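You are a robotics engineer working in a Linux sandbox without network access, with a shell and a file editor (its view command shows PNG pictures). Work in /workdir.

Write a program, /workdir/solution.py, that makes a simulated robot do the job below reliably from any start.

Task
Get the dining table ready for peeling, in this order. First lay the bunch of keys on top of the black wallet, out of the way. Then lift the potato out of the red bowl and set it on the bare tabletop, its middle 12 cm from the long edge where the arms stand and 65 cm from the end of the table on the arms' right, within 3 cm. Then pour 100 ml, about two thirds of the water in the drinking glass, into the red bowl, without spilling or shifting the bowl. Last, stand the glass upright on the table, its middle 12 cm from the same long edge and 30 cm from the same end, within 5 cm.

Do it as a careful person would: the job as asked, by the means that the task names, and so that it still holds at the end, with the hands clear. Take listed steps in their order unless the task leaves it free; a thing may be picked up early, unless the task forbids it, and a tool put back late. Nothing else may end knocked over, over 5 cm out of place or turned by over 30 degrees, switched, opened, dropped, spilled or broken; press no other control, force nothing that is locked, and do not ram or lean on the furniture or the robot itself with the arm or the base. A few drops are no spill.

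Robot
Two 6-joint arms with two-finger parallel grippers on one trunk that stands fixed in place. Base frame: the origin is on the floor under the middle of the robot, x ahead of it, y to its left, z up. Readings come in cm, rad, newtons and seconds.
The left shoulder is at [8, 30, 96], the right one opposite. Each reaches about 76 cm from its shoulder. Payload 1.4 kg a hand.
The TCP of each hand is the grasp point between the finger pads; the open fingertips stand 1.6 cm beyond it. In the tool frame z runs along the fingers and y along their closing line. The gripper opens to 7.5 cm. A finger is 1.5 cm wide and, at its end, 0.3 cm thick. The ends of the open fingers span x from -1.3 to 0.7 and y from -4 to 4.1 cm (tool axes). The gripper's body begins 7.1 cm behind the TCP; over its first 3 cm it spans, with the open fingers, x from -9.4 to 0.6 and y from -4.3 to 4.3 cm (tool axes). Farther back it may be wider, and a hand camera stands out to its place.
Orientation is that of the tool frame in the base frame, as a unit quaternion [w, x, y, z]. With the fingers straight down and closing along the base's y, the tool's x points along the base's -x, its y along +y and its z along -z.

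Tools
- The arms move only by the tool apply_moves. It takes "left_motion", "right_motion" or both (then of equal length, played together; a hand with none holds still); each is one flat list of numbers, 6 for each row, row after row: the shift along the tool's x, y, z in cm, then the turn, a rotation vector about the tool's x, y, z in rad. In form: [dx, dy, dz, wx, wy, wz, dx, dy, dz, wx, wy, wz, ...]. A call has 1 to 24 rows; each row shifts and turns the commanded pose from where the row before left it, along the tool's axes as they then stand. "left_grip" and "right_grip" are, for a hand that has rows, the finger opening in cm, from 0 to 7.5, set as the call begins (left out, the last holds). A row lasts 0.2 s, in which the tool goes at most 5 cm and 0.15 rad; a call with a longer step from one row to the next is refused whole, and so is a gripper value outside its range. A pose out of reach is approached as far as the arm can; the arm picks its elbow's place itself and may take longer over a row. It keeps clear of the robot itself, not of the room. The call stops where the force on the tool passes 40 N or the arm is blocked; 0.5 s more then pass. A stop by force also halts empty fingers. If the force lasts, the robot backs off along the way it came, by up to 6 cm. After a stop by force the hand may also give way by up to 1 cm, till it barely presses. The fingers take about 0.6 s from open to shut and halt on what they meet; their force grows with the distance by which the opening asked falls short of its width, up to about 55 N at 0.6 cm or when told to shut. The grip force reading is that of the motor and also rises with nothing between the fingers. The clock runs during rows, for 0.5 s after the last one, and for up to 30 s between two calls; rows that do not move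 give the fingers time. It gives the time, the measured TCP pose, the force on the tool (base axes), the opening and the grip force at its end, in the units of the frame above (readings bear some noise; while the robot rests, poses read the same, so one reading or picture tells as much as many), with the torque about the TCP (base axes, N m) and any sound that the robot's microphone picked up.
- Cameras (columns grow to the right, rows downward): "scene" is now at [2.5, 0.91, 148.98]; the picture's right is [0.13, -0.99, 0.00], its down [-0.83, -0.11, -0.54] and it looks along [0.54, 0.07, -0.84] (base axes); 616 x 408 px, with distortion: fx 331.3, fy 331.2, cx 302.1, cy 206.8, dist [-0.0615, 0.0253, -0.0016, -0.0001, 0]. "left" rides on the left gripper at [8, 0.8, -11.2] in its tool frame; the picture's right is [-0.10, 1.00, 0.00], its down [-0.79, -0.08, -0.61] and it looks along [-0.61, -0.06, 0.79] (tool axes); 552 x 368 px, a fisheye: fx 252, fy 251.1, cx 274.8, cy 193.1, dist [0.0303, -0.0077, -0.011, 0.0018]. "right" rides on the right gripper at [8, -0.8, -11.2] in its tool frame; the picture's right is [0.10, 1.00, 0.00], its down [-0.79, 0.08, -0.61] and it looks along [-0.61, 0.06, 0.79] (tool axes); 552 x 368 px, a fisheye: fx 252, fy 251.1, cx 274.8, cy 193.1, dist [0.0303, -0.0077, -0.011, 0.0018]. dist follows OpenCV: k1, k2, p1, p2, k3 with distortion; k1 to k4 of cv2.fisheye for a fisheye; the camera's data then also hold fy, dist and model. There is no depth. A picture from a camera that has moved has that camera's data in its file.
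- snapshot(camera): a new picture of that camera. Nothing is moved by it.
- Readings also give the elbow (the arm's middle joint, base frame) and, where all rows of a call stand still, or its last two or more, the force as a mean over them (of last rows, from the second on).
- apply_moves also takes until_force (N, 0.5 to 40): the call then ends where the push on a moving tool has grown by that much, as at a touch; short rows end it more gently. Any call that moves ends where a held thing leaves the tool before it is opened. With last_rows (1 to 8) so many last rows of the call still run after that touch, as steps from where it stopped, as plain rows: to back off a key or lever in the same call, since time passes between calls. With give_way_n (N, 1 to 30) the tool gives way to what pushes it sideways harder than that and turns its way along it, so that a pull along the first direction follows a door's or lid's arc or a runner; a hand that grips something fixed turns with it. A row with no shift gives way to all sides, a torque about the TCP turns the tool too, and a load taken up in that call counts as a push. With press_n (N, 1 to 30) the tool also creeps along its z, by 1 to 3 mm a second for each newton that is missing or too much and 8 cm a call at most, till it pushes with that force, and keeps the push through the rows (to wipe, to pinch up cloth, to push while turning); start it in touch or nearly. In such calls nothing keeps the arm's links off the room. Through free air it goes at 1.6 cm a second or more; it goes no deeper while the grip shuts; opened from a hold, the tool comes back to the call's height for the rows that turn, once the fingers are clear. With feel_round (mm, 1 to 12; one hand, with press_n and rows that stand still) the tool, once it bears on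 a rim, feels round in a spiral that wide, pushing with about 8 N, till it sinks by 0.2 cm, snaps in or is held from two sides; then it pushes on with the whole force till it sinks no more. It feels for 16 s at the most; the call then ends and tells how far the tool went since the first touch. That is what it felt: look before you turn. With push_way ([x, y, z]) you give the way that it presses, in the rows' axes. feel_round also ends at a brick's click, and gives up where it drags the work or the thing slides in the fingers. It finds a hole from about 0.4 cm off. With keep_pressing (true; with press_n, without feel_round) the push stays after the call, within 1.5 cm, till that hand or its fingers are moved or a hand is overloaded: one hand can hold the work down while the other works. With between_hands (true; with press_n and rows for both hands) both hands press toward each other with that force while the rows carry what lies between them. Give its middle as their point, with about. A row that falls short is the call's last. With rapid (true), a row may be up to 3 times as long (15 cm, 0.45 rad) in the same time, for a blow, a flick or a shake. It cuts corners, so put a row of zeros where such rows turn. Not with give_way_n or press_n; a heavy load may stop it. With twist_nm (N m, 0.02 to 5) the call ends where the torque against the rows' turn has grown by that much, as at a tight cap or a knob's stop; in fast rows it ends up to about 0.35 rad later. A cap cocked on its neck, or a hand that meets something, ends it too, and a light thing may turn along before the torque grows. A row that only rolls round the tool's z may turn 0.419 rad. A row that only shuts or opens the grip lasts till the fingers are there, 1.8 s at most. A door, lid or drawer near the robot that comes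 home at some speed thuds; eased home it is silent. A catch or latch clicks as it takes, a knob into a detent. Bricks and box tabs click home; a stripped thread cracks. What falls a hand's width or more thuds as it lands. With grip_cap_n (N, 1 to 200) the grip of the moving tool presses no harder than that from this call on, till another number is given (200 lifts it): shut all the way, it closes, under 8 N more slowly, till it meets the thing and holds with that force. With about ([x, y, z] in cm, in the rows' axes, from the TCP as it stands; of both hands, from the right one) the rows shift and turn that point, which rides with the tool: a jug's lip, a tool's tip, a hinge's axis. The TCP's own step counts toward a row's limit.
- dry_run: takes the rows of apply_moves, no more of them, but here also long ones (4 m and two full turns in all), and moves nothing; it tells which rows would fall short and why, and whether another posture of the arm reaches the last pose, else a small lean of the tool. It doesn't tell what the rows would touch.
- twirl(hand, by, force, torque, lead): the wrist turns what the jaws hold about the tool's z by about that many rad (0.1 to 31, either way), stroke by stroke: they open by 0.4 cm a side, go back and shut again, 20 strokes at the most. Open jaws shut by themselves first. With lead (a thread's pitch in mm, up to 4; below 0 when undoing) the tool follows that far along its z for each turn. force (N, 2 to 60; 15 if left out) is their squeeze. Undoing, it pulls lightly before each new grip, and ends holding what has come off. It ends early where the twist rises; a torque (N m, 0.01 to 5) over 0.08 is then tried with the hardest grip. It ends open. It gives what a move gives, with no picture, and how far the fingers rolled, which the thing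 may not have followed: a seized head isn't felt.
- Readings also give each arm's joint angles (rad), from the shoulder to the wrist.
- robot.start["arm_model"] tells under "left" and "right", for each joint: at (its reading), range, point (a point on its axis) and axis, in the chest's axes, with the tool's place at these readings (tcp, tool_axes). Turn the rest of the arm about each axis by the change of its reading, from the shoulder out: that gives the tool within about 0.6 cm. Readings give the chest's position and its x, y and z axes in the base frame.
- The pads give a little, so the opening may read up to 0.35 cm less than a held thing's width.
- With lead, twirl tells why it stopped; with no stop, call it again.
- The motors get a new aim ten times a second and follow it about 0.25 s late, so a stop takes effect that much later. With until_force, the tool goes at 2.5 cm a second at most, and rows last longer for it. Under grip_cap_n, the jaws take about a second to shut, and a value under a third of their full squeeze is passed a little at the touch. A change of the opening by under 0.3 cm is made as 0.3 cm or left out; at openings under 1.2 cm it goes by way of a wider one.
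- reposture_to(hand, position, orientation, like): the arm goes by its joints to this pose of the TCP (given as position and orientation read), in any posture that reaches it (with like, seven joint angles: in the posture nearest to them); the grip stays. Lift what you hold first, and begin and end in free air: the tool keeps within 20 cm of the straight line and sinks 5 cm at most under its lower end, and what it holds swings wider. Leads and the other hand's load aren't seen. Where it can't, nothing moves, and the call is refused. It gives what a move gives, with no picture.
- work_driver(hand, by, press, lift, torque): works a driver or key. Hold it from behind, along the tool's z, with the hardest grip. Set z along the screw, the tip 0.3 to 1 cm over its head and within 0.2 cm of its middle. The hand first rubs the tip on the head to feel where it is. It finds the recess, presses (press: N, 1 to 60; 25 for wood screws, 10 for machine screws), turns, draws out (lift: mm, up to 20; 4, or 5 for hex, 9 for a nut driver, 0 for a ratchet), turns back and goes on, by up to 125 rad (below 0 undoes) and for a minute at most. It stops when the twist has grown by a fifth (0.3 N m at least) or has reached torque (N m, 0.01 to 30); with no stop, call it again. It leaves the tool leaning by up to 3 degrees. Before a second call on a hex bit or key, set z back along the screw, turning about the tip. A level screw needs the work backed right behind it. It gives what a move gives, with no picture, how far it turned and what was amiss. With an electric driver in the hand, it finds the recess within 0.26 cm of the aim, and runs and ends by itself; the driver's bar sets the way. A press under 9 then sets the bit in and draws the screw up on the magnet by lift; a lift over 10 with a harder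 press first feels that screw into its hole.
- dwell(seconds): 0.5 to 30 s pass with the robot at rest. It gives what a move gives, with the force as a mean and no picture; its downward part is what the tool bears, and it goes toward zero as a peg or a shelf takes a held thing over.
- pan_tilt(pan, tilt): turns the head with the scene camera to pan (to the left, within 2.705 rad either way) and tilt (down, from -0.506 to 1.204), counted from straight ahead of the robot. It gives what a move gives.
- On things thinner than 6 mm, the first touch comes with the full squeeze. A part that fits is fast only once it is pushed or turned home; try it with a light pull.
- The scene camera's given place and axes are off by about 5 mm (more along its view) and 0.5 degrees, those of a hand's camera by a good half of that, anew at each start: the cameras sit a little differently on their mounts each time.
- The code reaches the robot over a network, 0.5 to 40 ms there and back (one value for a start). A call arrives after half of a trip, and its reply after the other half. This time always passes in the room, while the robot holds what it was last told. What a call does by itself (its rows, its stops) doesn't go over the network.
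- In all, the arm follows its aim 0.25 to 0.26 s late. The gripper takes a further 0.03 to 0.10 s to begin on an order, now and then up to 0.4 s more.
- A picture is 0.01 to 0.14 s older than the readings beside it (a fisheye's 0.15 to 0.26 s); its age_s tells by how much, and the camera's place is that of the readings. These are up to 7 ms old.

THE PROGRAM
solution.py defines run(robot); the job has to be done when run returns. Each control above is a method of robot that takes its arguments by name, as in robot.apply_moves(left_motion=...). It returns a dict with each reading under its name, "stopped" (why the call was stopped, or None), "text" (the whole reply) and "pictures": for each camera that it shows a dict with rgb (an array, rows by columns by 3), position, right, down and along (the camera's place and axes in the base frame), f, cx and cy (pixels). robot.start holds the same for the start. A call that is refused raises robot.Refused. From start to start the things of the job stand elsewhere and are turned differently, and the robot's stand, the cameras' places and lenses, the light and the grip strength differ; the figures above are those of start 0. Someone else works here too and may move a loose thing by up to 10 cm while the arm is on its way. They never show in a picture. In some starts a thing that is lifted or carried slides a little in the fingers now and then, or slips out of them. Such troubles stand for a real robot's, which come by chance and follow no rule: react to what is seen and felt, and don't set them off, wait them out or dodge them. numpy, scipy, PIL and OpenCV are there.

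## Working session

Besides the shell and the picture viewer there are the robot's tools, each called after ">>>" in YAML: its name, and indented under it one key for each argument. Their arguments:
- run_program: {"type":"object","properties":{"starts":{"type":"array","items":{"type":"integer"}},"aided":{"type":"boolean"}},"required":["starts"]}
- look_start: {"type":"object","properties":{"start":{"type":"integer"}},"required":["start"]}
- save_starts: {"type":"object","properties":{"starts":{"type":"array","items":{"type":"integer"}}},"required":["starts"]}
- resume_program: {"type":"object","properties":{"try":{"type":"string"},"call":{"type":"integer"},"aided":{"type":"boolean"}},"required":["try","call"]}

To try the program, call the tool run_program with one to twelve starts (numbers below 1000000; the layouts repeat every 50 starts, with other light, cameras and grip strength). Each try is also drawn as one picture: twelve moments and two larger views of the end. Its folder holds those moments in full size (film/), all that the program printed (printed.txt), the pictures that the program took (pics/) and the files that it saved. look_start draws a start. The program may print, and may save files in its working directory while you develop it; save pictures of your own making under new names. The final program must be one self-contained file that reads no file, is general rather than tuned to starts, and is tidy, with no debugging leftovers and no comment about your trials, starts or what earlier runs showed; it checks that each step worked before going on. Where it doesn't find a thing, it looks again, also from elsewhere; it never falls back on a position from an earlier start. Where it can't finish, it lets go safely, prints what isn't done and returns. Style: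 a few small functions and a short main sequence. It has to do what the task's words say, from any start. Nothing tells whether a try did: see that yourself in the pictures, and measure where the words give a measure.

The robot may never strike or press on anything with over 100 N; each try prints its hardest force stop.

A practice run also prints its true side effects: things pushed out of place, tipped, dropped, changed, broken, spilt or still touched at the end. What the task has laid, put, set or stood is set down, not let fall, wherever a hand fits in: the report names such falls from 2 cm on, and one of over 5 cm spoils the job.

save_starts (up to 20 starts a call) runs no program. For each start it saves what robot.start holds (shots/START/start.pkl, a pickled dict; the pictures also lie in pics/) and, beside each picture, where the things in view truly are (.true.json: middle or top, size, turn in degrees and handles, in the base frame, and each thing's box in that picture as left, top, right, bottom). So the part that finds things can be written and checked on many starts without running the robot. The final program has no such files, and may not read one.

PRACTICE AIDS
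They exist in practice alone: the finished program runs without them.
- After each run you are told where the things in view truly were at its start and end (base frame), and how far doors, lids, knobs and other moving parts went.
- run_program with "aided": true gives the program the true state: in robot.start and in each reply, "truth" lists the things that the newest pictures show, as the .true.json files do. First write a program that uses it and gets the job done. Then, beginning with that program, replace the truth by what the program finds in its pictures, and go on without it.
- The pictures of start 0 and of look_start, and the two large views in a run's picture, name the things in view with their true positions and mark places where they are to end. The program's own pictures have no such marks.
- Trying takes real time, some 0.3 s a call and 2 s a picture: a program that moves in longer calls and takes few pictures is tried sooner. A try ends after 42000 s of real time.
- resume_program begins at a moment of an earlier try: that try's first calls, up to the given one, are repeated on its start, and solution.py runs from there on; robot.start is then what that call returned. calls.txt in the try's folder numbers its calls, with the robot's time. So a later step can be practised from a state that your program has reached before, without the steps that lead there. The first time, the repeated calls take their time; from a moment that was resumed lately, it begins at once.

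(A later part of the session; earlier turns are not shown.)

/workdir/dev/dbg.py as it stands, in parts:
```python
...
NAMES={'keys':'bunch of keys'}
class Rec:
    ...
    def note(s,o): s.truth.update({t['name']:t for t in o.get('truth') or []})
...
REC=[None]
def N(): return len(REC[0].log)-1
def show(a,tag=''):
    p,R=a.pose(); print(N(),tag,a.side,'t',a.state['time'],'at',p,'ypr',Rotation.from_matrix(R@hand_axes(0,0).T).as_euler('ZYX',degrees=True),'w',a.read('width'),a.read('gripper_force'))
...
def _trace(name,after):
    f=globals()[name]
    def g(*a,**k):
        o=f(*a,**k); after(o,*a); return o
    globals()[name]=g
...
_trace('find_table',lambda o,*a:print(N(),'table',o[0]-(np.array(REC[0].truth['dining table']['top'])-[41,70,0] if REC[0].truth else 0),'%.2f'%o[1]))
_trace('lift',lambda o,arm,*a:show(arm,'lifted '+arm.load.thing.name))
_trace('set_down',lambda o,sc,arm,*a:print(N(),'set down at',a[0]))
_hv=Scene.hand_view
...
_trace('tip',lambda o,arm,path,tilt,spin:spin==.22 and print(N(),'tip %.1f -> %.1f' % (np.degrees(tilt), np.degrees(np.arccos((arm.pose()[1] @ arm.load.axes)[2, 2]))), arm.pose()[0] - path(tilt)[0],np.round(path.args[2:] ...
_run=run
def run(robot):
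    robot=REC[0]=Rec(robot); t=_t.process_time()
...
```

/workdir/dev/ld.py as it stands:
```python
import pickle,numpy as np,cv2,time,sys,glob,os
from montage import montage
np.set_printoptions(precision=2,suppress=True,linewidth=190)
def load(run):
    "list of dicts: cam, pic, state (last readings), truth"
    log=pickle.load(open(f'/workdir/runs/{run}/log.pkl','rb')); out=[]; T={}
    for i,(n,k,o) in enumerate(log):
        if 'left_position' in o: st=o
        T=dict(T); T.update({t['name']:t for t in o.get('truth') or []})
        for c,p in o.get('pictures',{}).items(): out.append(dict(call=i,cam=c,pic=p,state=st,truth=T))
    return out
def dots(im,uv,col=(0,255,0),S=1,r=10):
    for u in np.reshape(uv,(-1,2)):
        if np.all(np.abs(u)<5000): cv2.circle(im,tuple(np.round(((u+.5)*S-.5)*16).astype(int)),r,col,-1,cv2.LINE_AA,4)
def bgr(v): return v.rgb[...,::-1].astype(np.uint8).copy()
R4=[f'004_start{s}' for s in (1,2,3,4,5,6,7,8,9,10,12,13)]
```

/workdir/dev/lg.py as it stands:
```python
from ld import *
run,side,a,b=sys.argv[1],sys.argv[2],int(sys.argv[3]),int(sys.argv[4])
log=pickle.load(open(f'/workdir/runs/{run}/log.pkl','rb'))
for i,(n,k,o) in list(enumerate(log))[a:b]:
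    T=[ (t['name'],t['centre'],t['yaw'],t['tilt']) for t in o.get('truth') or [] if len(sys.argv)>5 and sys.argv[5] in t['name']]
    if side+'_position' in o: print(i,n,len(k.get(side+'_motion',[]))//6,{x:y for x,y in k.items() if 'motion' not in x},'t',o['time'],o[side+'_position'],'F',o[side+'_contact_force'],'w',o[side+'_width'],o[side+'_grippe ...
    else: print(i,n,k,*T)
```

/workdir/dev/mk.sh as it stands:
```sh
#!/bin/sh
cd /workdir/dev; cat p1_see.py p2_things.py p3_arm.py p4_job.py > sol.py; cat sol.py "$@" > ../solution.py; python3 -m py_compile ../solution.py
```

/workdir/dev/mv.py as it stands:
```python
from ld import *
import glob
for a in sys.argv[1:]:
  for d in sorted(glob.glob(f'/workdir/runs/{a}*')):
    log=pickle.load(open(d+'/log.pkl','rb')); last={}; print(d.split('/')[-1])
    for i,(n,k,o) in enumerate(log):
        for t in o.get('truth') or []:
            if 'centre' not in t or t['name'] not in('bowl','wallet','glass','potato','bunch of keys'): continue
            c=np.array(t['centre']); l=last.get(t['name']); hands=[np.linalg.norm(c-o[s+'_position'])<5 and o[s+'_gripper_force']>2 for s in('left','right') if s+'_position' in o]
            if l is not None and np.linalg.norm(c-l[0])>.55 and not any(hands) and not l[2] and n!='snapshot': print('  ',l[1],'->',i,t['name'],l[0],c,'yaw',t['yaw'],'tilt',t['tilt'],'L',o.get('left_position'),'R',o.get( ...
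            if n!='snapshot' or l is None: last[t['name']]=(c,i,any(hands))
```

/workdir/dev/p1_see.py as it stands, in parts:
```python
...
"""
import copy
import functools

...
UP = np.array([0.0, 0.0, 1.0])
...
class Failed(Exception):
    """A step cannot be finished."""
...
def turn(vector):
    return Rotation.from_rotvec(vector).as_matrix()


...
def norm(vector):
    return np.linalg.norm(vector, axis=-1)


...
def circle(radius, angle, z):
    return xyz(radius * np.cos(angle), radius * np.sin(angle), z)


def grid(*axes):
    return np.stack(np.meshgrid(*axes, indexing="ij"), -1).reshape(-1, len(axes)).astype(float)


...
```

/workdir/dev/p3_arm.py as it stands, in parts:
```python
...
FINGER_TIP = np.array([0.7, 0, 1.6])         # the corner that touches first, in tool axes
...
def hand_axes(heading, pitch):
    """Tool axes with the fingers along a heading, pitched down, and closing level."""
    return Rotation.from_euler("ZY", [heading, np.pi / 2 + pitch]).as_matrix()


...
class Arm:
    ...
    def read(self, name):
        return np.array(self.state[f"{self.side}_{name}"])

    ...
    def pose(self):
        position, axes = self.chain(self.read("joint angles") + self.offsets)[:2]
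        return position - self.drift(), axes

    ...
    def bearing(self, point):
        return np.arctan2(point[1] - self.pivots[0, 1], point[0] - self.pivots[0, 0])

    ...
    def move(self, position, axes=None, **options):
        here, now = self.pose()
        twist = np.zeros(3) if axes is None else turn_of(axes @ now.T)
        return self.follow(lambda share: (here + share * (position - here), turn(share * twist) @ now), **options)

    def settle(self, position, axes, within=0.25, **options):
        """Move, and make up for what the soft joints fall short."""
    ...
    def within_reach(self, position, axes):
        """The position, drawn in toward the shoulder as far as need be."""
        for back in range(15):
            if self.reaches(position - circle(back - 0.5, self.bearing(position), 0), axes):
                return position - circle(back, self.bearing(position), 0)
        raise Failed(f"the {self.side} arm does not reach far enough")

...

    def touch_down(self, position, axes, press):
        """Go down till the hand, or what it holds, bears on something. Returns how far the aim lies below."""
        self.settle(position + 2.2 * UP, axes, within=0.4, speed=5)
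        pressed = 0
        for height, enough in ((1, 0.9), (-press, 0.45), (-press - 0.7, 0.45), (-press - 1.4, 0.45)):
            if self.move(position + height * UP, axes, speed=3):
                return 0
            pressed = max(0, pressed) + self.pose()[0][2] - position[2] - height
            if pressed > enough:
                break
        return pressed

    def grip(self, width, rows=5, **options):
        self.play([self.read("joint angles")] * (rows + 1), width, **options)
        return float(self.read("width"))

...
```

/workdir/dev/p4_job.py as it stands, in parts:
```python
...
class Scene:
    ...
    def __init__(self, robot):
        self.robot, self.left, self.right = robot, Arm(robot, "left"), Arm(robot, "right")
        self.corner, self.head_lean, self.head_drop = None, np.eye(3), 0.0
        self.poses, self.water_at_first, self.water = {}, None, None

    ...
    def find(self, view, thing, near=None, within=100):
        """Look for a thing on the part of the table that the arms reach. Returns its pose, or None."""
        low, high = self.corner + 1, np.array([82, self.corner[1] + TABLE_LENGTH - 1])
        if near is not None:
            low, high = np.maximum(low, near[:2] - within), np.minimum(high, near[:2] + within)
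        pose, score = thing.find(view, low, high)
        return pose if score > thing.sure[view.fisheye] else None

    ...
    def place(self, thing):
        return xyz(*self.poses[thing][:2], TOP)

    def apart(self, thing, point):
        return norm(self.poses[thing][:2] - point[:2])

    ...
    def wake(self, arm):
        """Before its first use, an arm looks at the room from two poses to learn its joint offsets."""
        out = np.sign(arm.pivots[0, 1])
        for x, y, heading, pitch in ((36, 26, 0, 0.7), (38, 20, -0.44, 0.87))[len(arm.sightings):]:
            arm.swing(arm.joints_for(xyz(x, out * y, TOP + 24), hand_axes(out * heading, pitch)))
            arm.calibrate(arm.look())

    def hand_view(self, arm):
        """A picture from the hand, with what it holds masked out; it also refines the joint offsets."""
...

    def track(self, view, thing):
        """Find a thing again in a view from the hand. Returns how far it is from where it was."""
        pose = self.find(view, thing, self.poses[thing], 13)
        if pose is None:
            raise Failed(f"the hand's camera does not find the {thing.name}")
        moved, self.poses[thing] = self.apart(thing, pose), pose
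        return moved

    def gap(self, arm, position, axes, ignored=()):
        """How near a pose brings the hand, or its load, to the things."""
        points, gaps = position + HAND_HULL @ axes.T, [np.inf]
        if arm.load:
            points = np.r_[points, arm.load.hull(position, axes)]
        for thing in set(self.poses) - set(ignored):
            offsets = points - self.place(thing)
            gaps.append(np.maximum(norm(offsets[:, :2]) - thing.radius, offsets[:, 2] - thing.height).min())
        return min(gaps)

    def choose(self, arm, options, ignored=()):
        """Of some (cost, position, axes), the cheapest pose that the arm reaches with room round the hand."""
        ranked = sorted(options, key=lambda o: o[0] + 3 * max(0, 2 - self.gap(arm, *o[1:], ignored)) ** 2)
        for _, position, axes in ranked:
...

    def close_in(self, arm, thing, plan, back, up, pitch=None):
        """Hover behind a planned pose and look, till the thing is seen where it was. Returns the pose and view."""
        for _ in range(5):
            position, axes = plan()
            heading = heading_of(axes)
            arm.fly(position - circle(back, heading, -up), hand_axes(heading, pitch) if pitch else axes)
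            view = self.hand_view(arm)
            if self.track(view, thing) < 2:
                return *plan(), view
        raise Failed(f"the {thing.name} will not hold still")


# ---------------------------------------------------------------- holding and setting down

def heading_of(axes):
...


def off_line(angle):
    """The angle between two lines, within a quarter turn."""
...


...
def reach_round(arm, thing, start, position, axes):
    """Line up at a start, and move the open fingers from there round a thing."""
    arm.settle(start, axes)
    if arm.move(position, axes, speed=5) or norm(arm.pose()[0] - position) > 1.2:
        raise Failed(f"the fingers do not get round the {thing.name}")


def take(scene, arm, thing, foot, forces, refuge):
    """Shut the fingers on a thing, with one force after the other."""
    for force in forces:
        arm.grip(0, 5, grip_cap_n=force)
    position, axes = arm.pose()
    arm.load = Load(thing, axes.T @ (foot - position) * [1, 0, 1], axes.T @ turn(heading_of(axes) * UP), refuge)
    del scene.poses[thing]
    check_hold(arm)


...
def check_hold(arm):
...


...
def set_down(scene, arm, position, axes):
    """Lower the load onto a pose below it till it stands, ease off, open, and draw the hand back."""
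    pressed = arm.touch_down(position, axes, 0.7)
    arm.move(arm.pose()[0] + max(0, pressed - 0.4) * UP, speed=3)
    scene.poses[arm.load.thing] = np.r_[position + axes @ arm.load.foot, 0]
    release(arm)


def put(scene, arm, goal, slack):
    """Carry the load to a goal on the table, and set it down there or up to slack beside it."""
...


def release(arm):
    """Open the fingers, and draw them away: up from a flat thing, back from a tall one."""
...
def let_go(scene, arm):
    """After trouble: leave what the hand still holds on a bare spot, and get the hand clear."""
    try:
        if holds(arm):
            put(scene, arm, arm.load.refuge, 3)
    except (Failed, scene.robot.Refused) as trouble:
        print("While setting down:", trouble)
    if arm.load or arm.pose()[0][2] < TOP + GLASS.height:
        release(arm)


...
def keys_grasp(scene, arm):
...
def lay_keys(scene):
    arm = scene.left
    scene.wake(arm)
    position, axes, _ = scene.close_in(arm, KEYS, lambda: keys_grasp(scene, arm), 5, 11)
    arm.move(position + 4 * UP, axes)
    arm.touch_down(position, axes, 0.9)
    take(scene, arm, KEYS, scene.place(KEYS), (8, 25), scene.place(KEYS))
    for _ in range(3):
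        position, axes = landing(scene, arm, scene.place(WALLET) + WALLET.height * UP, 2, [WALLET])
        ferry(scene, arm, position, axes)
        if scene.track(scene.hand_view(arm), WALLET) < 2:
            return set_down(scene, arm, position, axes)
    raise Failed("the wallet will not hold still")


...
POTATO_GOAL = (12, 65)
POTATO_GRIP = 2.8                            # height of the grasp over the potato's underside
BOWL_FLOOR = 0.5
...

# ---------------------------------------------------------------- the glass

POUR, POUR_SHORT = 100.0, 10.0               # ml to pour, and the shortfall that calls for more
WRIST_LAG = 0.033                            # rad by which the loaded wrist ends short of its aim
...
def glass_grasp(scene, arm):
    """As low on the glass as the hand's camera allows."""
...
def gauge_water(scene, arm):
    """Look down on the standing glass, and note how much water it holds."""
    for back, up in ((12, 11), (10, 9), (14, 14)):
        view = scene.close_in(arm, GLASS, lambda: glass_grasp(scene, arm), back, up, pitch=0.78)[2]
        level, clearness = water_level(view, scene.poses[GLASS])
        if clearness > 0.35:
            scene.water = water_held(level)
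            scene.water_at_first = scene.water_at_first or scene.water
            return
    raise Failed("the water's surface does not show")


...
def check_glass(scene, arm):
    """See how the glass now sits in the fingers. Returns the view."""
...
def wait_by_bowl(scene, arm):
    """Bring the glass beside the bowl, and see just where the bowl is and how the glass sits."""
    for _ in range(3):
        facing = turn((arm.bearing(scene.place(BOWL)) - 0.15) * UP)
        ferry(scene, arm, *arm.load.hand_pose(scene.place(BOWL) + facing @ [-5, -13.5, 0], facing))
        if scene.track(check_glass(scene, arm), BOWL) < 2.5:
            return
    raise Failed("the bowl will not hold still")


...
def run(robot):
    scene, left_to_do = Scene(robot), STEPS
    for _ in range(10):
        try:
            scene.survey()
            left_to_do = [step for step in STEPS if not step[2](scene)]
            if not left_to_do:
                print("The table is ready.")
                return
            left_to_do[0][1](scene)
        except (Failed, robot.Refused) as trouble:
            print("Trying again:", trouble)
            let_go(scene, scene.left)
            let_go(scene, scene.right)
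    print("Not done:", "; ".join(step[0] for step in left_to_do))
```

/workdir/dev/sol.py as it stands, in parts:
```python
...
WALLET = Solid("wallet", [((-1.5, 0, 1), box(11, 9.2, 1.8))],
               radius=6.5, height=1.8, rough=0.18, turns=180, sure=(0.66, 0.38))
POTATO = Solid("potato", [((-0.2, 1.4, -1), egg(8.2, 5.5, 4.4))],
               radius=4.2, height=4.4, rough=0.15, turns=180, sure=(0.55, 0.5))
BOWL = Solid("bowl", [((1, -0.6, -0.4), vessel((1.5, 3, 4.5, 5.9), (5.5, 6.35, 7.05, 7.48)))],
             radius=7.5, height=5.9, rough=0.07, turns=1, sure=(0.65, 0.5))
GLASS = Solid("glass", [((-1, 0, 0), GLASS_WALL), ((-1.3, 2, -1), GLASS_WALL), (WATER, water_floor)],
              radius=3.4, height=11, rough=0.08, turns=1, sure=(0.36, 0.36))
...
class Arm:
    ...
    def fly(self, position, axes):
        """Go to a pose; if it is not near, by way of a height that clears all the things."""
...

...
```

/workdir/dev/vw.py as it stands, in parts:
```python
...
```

View /tmp/m.png

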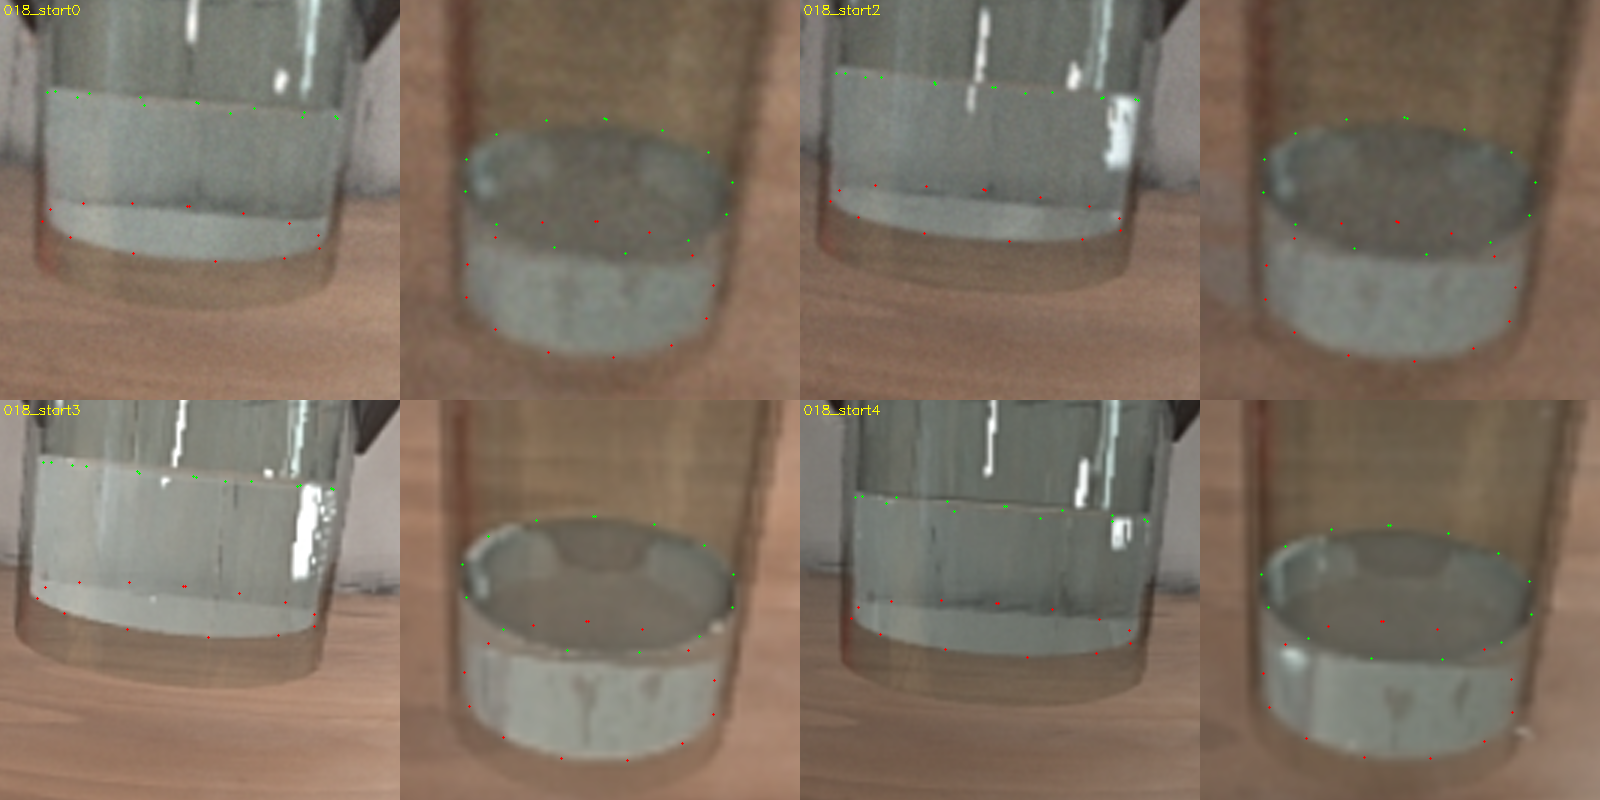

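```bash
cd /workdir/dev
python3 - <<'E'
s=open('p3_arm.py').read()
s=s.replace('''        """Go down till the hand, or what it holds, bears on something. Returns how far the aim lies below."""
        self.settle(position + 2.2 * UP, axes, within=0.4, speed=5)
''','''        """From just above, go down till the hand or its load bears on something. Returns how far the aim lies below."""
''')
s=s.replace('''    def touch_down(self''','''    def poise(self, position, axes):
        self.settle(position + 2.2 * UP, axes, within=0.4, speed=5)

    def touch_down(self''')
open('p3_arm.py','w').write(s)

s=open('p4_job.py').read()
s=s.replace("self.poses, self.water_at_first, self.water = {}, None, None","self.poses, self.fallen, self.water_at_first, self.water = {}, set(), None, None")
s=s.replace('''    def close_in(self''','''    def able_arm(self, thing, plan):
        """The nearer arm, or else the other, if it can do what a plan asks."""
        for arm in sorted((self.left, self.right), key=lambda arm: self.apart(thing, arm.pivots[0])):
            with contextlib.suppress(Failed):
                plan(arm)
                self.wake(arm)
                return arm
        raise Failed(f"neither arm reaches the {thing.name}")

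    def close_in(self''')
s=s.replace('''            position, axes = plan()
            heading''','''            position, axes = plan(arm)
            heading''').replace("return *plan(), view","return *plan(arm), view")
s=s.replace('''    arm.settle(start, axes)
    if arm.move(position, axes, speed=5) or norm(arm.pose()[0] - position) > 1.2:
        raise Failed(f"the fingers do not get round the {thing.name}")
''','''    arm.settle(start, axes, within=0.35)
    if arm.move(position, axes, speed=5) or norm(arm.pose()[0] - position) > 1.5:
        raise Failed(f"the fingers do not get round the {thing.name}")
    if norm(arm.pose()[0] - position) > 0.5:
        arm.move(position, axes)
''')
s=s.replace('''    del scene.poses[thing]
''','''    del scene.poses[thing]
    scene.fallen.discard(thing)
''')
s=s.replace('''    pressed = arm.touch_down(position, axes, 0.7)
''','''    arm.poise(position, axes)
    check_hold(arm)
    pressed = arm.touch_down(position, axes, 0.7)
''')
s=s.replace('''        print("While setting down:", trouble)
''','''        print("While setting down:", trouble)
    if arm.load:
        scene.fallen.add(arm.load.thing)
''')
s=s.replace("lambda: keys_grasp(scene, arm)","functools.partial(keys_grasp, scene)").replace("lambda: glass_grasp(scene, arm)","functools.partial(glass_grasp, scene)")
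s=s.replace('''    arm.touch_down(position, axes, 0.9)
''','''    arm.poise(position, axes)
    arm.touch_down(position, axes, 0.9)
''')
old=s[s.index('POTATO_GRIP = '):s.index('# ---------------------------------------------------------------- the glass')]
new='''POTATO_GRIP = 2.1                            # height of the grasp over the potato's underside
BOWL_FLOOR = 0.5


def potato_in_bowl(scene):
    return scene.apart(POTATO, scene.place(BOWL)) < 5.5


def potato_grasp(scene, arm, potato, ignored):
    along = arm.bearing(potato) + off_line(scene.poses[POTATO][3] - arm.bearing(potato))
    options = [(20 * aside ** 2 - 8 * pitch, potato + POTATO_GRIP * UP, hand_axes(along + aside, pitch))
               for aside, pitch in np.radians(grid(np.arange(-20, 21, 5), [44, 41, 38]))]
    return scene.choose(arm, options, ignored)


def draw_potato_out(scene):
    """A potato that has come to lie against the bowl is drawn away from it under the fingertips."""
    def plan(arm):
        top = scene.place(POTATO) + (POTATO.height - 0.4) * UP
        choices = [(aside, hand_axes(arm.bearing(top) + aside, pitch)) for aside, pitch in
                   grid(np.arange(-0.8, 0.9, 0.2), [0.66, 0.5])]
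        return scene.choose(arm, [(aside ** 2 + 4 * axes[2, 2], top - axes @ FINGER_TIP, axes)
                                  for aside, axes in choices], [POTATO])

    arm = scene.able_arm(POTATO, plan)
    position, axes, _ = scene.close_in(arm, POTATO, plan, 8, 8)
    shifts = circle(4.5, np.arange(0, 6.3, 0.2), 0)
    spots = scene.place(POTATO) + shifts
    room = np.min([norm(spots - scene.place(thing)) - thing.radius for thing in (BOWL, GLASS)]
                  + [spots[:, 0] - scene.corner[0] - 3], 0)
    arm.grip(1.5)
    arm.poise(position, axes)
    arm.touch_down(position, axes, 0.7)
    arm.move(arm.within_reach(arm.pose()[0] + shifts[room.argmax()], axes), speed=2.5)
    release(arm)


def move_potato(scene):
    """The head camera shows how the potato lies in the bowl, the hand's camera just where the bowl is."""
    guide, floor = (BOWL, BOWL_FLOOR) if potato_in_bowl(scene) else (POTATO, 0)
    if guide is POTATO and scene.apart(POTATO, scene.place(BOWL)) < BOWL.radius + 4:
        return draw_potato_out(scene)
    goal, seen = scene.goal(*POTATO_GOAL), scene.place(guide)
    offset = scene.place(POTATO) - seen + circle(-1.5 * floor, np.arctan2(seen[1], seen[0]), floor)

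    def plan(arm):
        if scene.apart(guide, seen) > 3:
            raise Failed(f"the {guide.name} has been moved")
        return potato_grasp(scene, arm, scene.place(guide) + offset, [POTATO, guide])

    arm = scene.able_arm(POTATO, plan)
    position, axes, _ = scene.close_in(arm, guide, plan, 8, 11)
    reach_round(arm, POTATO, position - 5 * axes[:, 2], position, axes)
    take(scene, arm, POTATO, position - POTATO_GRIP * UP, [25], goal)
    put(scene, arm, goal, 1.4)


def potato_is_set(scene):
    return POTATO not in scene.fallen and scene.apart(POTATO, scene.goal(*POTATO_GOAL)) < 2.3


'''
s=s.replace(old,new).replace("POUR, POUR_SHORT = 100.0, 10.0","POUR, POUR_SHORT = 100.0, 15.0").replace("for _ in range(10):","for _ in range(14):")
open('p4_job.py','w').write(s)
s=open('p1_see.py').read().replace("import copy\n","import contextlib\nimport copy\n"); open('p1_see.py','w').write(s)
s=open('dbg.py').read()
s=s.replace("_run=run\n","""_take=take
def take(scene,arm,thing,foot,*a):
    t=REC[0].truth.get(NAMES.get(thing.name,thing.name)); p,A=arm.pose()
    try: _take(scene,arm,thing,foot,*a)
    finally: print(N(),'took',thing.name,arm.side,'tcp-truth',p-t['centre'] if t else p,'then',arm.pose()[0]-p,'w',arm.read('width'),'pitch %.0f'%np.degrees(-np.arcsin(A[2,2])),*(['delta %.0f'%((t['yaw']-np.degrees(heading_of(A)))%360)] if t else []))
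_run=run
""").replace("_trace('lift',lambda o,arm,*a:show(arm,'lifted '+arm.load.thing.name))\n","")
open('dbg.py','w').write(s)
E
cat > stop.py <<'E'
STEPS=STEPS[:2]
E
./mk.sh dbg.py stop.py
```

```text
(no output)
```

>>> resume_program:
  try: "018_start4"
  call: 75
  aided: true

```text
start 4: the program ran to its end; ended at 446 s after 184 calls; force stops 0; side effects: potato was dropped, not set down; potato was let fall 8 cm into its place; picture: runs/019_start4/film.png
truly, at the start (base frame, cm): bunch of keys middle [49.0, 6.7, 79.3], turned 179.0 degrees; wallet middle [56.0, 26.7, 79.9], turned 17.0 degrees; potato middle [61.0, -18.0, 81.7], turned 180.0 degrees; dining table top [87.0, 5.0, 79.0], turned -180.0 degrees; glass middle [53.8, -43.0, 84.5], turned -154.0 degrees; bowl middle [61.0, -18.0, 82.0], turned -180.0 degrees; charging plug middle [79.8, 25.4, 79.4], turned -108.0 degrees
truly, at the end (base frame, cm): bunch of keys middle [56.1, 25.8, 81.1], turned -166.0 degrees; wallet middle [56.0, 26.7, 79.9], turned 17.0 degrees; potato middle [61.0, -9.7, 80.6], turned 173.0 degrees; dining table top [87.0, 5.0, 79.0], turned -180.0 degrees; glass middle [53.8, -43.0, 84.5], turned -154.0 degrees; bowl middle [61.0, -18.1, 82.0], turned 179.0 degrees
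12 table [-0.07 -0.55  0.28] 0.40
25   hand potato q 0.48 [ 4.11  0.49 -0.03 64.09] at [65.11 -9.21]
Trying again: the hand's camera does not find the potato
36   hand potato q 0.48 [ 4.17  0.38  0.   68.15] at [65.17 -9.32]
Trying again: the hand's camera does not find the potato
47   hand potato q 0.50 [ 4.09  0.75 -0.16 66.12] at [65.09 -8.95]
52   hand potato q 0.39 [  7.78 -11.54  -0.9  -25.79] at [ 68.78 -21.24]
Trying again: the hand's camera does not find the potato
63   hand potato q 0.49 [ 3.83 -0.41  0.14 73.65] at [ 64.83 -10.11]
Trying again: the hand's camera does not find the potato
74   hand potato q 0.49 [ 4.14  0.26  0.04 68.15] at [65.14 -9.44]
Trying again: the hand's camera does not find the potato
85   hand potato q 0.50 [ 3.73 -0.56  0.32 78.41] at [ 64.73 -10.26]
90   hand potato q 0.50 [ 2.89  0.69 -0.11 74.79] at [63.89 -9.01]
Trying again: the hand's camera does not find the potato
101   hand potato q 0.50 [ 3.81 -0.22  0.2  72.45] at [64.81 -9.92]
104   hand potato q 0.45 [ 4.01 -0.55  0.29 62.46] at [ 65.01 -10.25]
Trying again: the hand's camera does not find the potato
115   hand potato q 0.48 [ 4.03  0.49 -0.1  65.38] at [65.03 -9.21]
Trying again: the hand's camera does not find the potato
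126   hand potato q 0.49 [ 4.21  0.49 -0.1  66.35] at [65.21 -9.21]
Trying again: the hand's camera does not find the potato
137   hand potato q 0.50 [ 3.99 -0.11  0.17 69.87] at [64.99 -9.81]
140   hand potato q 0.43 [ 3.82 -0.94  0.33 72.75] at [ 64.82 -10.64]
Trying again: the hand's camera does not find the potato
151   hand potato q 0.50 [ 4.04  0.22 -0.02 69.6 ] at [65.04 -9.48]
Trying again: the hand's camera does not find the potato
162   hand potato q 0.49 [ 3.66 -0.46  0.21 78.19] at [ 64.66 -10.16]
Trying again: the hand's camera does not find the potato
173   hand potato q 0.49 [ 3.69 -0.43  0.23 71.76] at [ 64.69 -10.13]
Trying again: the hand's camera does not find the potato
184   hand potato q 0.47 [ 4.07  0.16  0.03 64.18] at [65.07 -9.54]
Trying again: the hand's camera does not find the potato
Not done: set the potato on the table
calls 184 cpu 24
```

```bash
cd /workdir/dev; python3 vw.py 019_start4:25:52 018_start4:83:119
```

```text
(no output)
```

View /tmp/m.png

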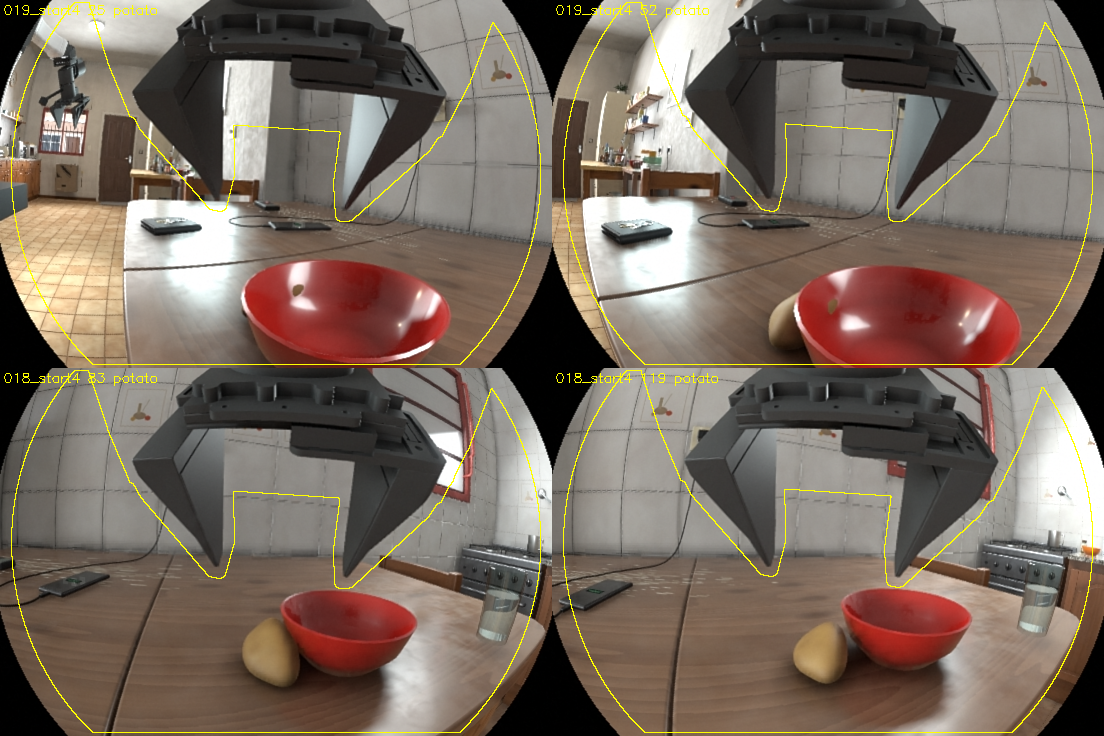

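```bash
cd /workdir/dev; python3 - <<'E'
s=open('p4_job.py').read()
old=s[s.index('    def track(self'):s.index('    def gap(self')]
new='''    def confirms(self, view, thing, within=2.0):
        """Find a thing again in a view from the hand, and tell whether it is still about where it was."""
        before, pose = self.poses[thing], self.find(view, thing, self.poses[thing], 13)
        self.note(thing, pose)
        return pose is not None and self.apart(thing, before) < within

'''
s=s.replace(old,new)
old=s[s.index('    def close_in(self'):s.index('# ---------------------------------------------------------------- holding')]
new='''    def close_in(self, arm, thing, plan, back, up, pitch=None):
        """Hover behind a planned pose and look, if need be from aside too. Returns the pose and the view."""
        for aside, farther in ((0, 0), (0, 0), (0.4, 3), (-0.4, 3), (0, 5)):
            position, axes = plan(arm)
            heading = heading_of(axes) + aside
            arm.fly(position - circle(back + farther, heading, -up - farther),
                    hand_axes(heading, pitch or -np.arcsin(axes[2, 2])))
            view = self.hand_view(arm)
            if self.confirms(view, thing):
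                return *plan(arm), view
        raise Failed(f"the hand's camera does not find the {thing.name}")


'''
s=s.replace(old,new)
s=s.replace("if scene.track(scene.hand_view(arm), WALLET) < 2:","if scene.confirms(scene.hand_view(arm), WALLET):").replace('"the wallet will not hold still"','"the hand\'s camera does not find the wallet"')
s=s.replace("if scene.track(check_glass(scene, arm), BOWL) < 2.5:","if scene.confirms(check_glass(scene, arm), BOWL, 2.5):").replace('"the bowl will not hold still"','"the hand\'s camera does not find the bowl"')
old=s[s.index('    def plan(arm):\n        top'):s.index('    arm = scene.able_arm(POTATO, plan)\n    position, axes, _ = scene.close_in(arm, POTATO')]
new='''    def plan(arm):
        top, inward = scene.place(POTATO) + 4.8 * UP, scene.place(BOWL) - scene.place(POTATO)
        choices = [hand_axes(arm.bearing(top) + aside, pitch) for aside, pitch in grid(np.arange(-0.8, 0.9, 0.2), [0.6, 0.5])]
        return scene.choose(arm, [(-axes[:, 2] @ inward, top - axes @ FINGER_TIP, axes) for axes in choices], [POTATO, BOWL])

'''
s=s.replace(old,new)
open('p4_job.py','w').write(s)
E
cat > stop.py <<'E'
STEPS=STEPS[:2]
_dp=draw_potato_out
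CNT=[0]
def draw_potato_out(scene):
    CNT[0]+=1
    if CNT[0]>3: raise SystemExit
    _dp(scene); T=REC[0].truth; print(N(),'drawn',T['potato']['centre'],T['potato']['yaw'],T['potato']['tilt'],'bowl',T['bowl']['centre'])
E
./mk.sh dbg.py stop.py
```

```text
(no output)
```

>>> resume_program:
  try: "018_start4"
  call: 75
  aided: true

```text
start 4: the program ran to its end; ended at 273 s after 80 calls; force stops 0; side effects: potato was dropped, not set down; potato was let fall 8 cm into its place; picture: runs/020_start4/film.png
truly, at the start (base frame, cm): bunch of keys middle [49.0, 6.7, 79.3], turned 179.0 degrees; wallet middle [56.0, 26.7, 79.9], turned 17.0 degrees; potato middle [61.0, -18.0, 81.7], turned 180.0 degrees; dining table top [87.0, 5.0, 79.0], turned -180.0 degrees; glass middle [53.8, -43.0, 84.5], turned -154.0 degrees; bowl middle [61.0, -18.0, 82.0], turned -180.0 degrees; charging plug middle [79.8, 25.4, 79.4], turned -108.0 degrees
truly, at the end (base frame, cm): bunch of keys middle [56.1, 25.8, 81.1], turned -166.0 degrees; wallet middle [56.0, 26.7, 79.9], turned 17.0 degrees; potato middle [61.4, -9.7, 80.6], turned 172.0 degrees; dining table top [87.0, 5.0, 79.0], turned -180.0 degrees; glass middle [53.8, -43.0, 84.5], turned -154.0 degrees; bowl middle [61.0, -18.1, 82.0], turned 179.0 degrees
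12 table [-0.06 -0.55  0.28] 0.40
25   hand potato q 0.79 [-0.98  0.84  0.45 -1.76] at [60.02 -8.86]
34 drawn [61.1, -9.7, 80.6] 173.0 137 bowl [61.0, -18.1, 82.0]
45   hand potato q 0.80 [-0.96  0.84  0.49 -5.47] at [60.14 -8.86]
54 drawn [61.2, -9.7, 80.6] 173.0 137 bowl [61.0, -18.1, 82.0]
65   hand potato q 0.79 [-1.13  0.83  0.46 -1.89] at [60.07 -8.87]
74 drawn [61.4, -9.7, 80.6] 172.0 137 bowl [61.0, -18.1, 82.0]
calls 80 cpu 9
```

```bash
cd /workdir/dev; python3 lg.py 020_start4 right 25 35 potato | cut -c1-170; python3 - <<'E'
import json,glob
for f in glob.glob('/workdir/shots/0/pics/*scene*.true.json'):
    for t in (lambda d:d if isinstance(d,list) else d.get('things',d))(json.load(open(f))):
        if t['name'] in('potato','bowl'): print(t)
E
python3 - <<'E'
import pickle
log=pickle.load(open('/workdir/runs/020_start4/log.pkl','rb'))
print([t for t in log[25][2]['truth'] if t['name']=='potato'])
E
```

```text
25 snapshot {'camera': 'right'} ('potato', [61.0, -9.7, 80.6], 173.0, 137)
26 apply_moves 5 {'right_grip': 1.5} t 160.4 [52.66, -6.48, 92.57] F [-1.3, -2.7, 1.1] w 1.48 0.1  ('potato', [61.0, -9.7, 80.6], 173.0, 137)
27 apply_moves 10 {} t 163.0 [59.42, -9.1, 86.6] F [-5.6, -3.9, 1.7] w 1.48 0.1  ('potato', [61.0, -9.7, 80.6], 173.0, 137)
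28 apply_moves 2 {} t 163.9 [59.34, -8.56, 85.75] F [-3.8, -3.0, 1.9] w 1.48 0.0  ('potato', [61.0, -9.7, 80.6], 173.0, 137)
29 apply_moves 4 {} t 165.2 [59.38, -8.77, 83.73] F [-2.7, -2.5, 2.2] w 1.48 0.1  ('potato', [61.0, -9.7, 80.6], 173.0, 137)
30 apply_moves 2 {} t 166.1 [59.53, -8.8, 83.7] F [-5.3, -3.2, 3.6] w 1.48 0.6  ('potato', [61.0, -9.7, 80.6], 173.0, 138)
31 apply_moves 9 {} t 168.5 [59.26, -4.38, 83.1] F [-4.6, -5.0, 0.7] w 1.48 0.2  ('potato', [61.1, -9.7, 80.6], 173.0, 137)
32 apply_moves 5 {'right_grip': 3.98} t 170.6 [59.3, -4.47, 83.12] F [0.8, -0.2, -0.2] w 4.0 0.0  ('potato', [61.1, -9.7, 80.6], 173.0, 137)
33 apply_moves 7 {} t 172.5 [55.8, -3.15, 87.32] F [5.6, 2.8, -2.4] w 4.0 0.0  ('potato', [61.1, -9.7, 80.6], 173.0, 137)
34 apply_moves 2 {'right_grip': 7.5} t 174.1 [55.84, -3.22, 87.26] F [0.5, 0.2, -0.1] w 7.49 0.0  ('potato', [61.1, -9.7, 80.6], 173.0, 137)
{'name': 'potato', 'centre': [66.0, -13.0, 81.7], 'size': [8.4, 5.7, 4.4], 'yaw': 180.0, 'tilt': 0, 'foot_top_z': [79.5, 83.9], 'box': [369, 140, 390, 165]}
{'name': 'bowl', 'centre': [66.0, -13.0, 82.0], 'size': [15.0, 14.3, 5.9], 'yaw': -180.0, 'tilt': 0, 'foot_top_z': [79.0, 84.9], 'box': [354, 125, 411, 172]}
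[{'name': 'potato', 'centre': [61.0, -9.7, 80.6], 'size': [8.4, 5.7, 4.4], 'yaw': 173.0, 'tilt': 137, 'foot_top_z': [76.3, 85.0]}]
```

```bash
cd /workdir/dev; python3 - <<'E'
s=open('p4_job.py').read()
old=s[s.index('def potato_in_bowl'):s.index('def potato_is_set')]
new='''def potato_grasp(scene, arm, potato, ignored, short):
    """Along the potato, and so far short of its middle."""
    along = arm.bearing(potato) + off_line(scene.poses[POTATO][3] - arm.bearing(potato))
    options = [(20 * aside ** 2 - 8 * pitch + beside ** 2,
                potato + turn(along * UP) @ [-short, short * beside, POTATO_GRIP], hand_axes(along + aside, pitch))
               for aside, pitch, beside in grid(np.linspace(-0.4, 0.4, 9), [0.77, 0.72, 0.66], [-0.5, 0, 0.5])]
    return scene.choose(arm, options, ignored)


def move_potato(scene):
    """The head camera shows how the potato lies in the bowl, the hand's camera just where the bowl is.

    A potato that lies on the table with no room for the fingers is first drawn free by its end.
    """
    guide, floor = (BOWL, BOWL_FLOOR) if scene.apart(POTATO, scene.place(BOWL)) < 5.5 else (POTATO, 0)
    goal, seen, cramped = scene.goal(*POTATO_GOAL), scene.place(guide), False
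    offset = scene.place(POTATO) - seen + circle(-1.5 * floor, np.arctan2(seen[1], seen[0]), floor)

    def plan(arm):
        if scene.apart(guide, seen) > 3:
            raise Failed(f"the {guide.name} has been moved")
        return potato_grasp(scene, arm, scene.place(guide) + offset, [POTATO, guide], 2.5 * cramped)

    arm = scene.able_arm(POTATO, plan)
    cramped = scene.gap(arm, *plan(arm), [POTATO, guide]) < -0.7 and seen[0] > scene.corner[0] + 10
    position, axes, _ = scene.close_in(arm, guide, plan, 8, 11)
    reach_round(arm, POTATO, position - 5 * axes[:, 2], position, axes)
    take(scene, arm, POTATO, position - POTATO_GRIP * UP, [10 if cramped else 25], goal)
    if cramped:
        arm.move(position - circle(5, heading_of(axes), 0), speed=3)
        release(arm)
    else:
        put(scene, arm, goal, 1.4)


'''
s=s.replace(old,new)
open('p4_job.py','w').write(s)
E
cat > stop.py <<'E'
_mp=move_potato
CNT=[0]
def move_potato(scene):
    CNT[0]+=1
    if CNT[0]>4: raise SystemExit
    try: _mp(scene)
    finally: T=REC[0].truth; print(N(),'now',T['potato']['centre'],T['potato']['yaw'],T['potato']['tilt'],'bowl',T['bowl']['centre'])
STEPS=(STEPS[0],(STEPS[1][0],move_potato,STEPS[1][2]))
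E
./mk.sh dbg.py stop.py
```

```text
(no output)
```

>>> resume_program:
  try: "018_start4"
  call: 75
  aided: true

```text
start 4: the program ran to its end; ended at 284 s after 89 calls; force stops 0; side effects: none; picture: runs/021_start4/film.png
truly, at the start (base frame, cm): bunch of keys middle [49.0, 6.7, 79.3], turned 179.0 degrees; wallet middle [56.0, 26.7, 79.9], turned 17.0 degrees; potato middle [61.0, -18.0, 81.7], turned 180.0 degrees; dining table top [87.0, 5.0, 79.0], turned -180.0 degrees; glass middle [53.8, -43.0, 84.5], turned -154.0 degrees; bowl middle [61.0, -18.0, 82.0], turned -180.0 degrees; charging plug middle [79.8, 25.4, 79.4], turned -108.0 degrees
truly, at the end (base frame, cm): bunch of keys middle [56.1, 25.8, 81.1], turned -166.0 degrees; wallet middle [56.0, 26.7, 79.9], turned 17.0 degrees; potato middle [57.5, -0.9, 80.7], turned -158.0 degrees; dining table top [87.0, 5.0, 79.0], turned -180.0 degrees; glass middle [53.8, -43.0, 84.5], turned -154.0 degrees; bowl middle [61.1, -18.8, 82.0], turned 179.0 degrees
12 table [-0.11 -0.52  0.19] 0.40
25   hand potato q 0.77 [-0.82  0.88  0.26  2.77] at [60.18 -8.82]
28 took potato right tcp-truth [-3.28  2.31  0.39] then [ 0.25  0.13 -0.23] w 0.0 pitch 44 delta 201
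28 now [63.1, -9.6, 80.7] 150.0 141 bowl [61.0, -18.2, 82.0]
Trying again: the hand does not hold the potato
42   hand potato q 0.80 [ 0.74  0.26 -0.28  2.47] at [63.84 -9.34]
48 took potato right tcp-truth [-1.51  2.66  0.35] then [-0.13 -0.57 -0.28] w 4.43 pitch 41 delta 174
52 now [60.4, -7.3, 80.7] 137.0 142 bowl [61.1, -18.6, 82.0]
63   hand potato q 0.80 [ 0.62 -0.02 -0.2  -0.13] at [61.02 -7.32]
70 took potato right tcp-truth [0.94 0.2  0.49] then [-0.24 -0.31 -0.32] w 5.11 pitch 41 delta 169
83 set down at [57.99 -0.47 80.87]
83 now [57.5, -0.9, 80.7] -158.0 142 bowl [61.1, -18.8, 82.0]
The table is ready.
calls 89 cpu 11
```

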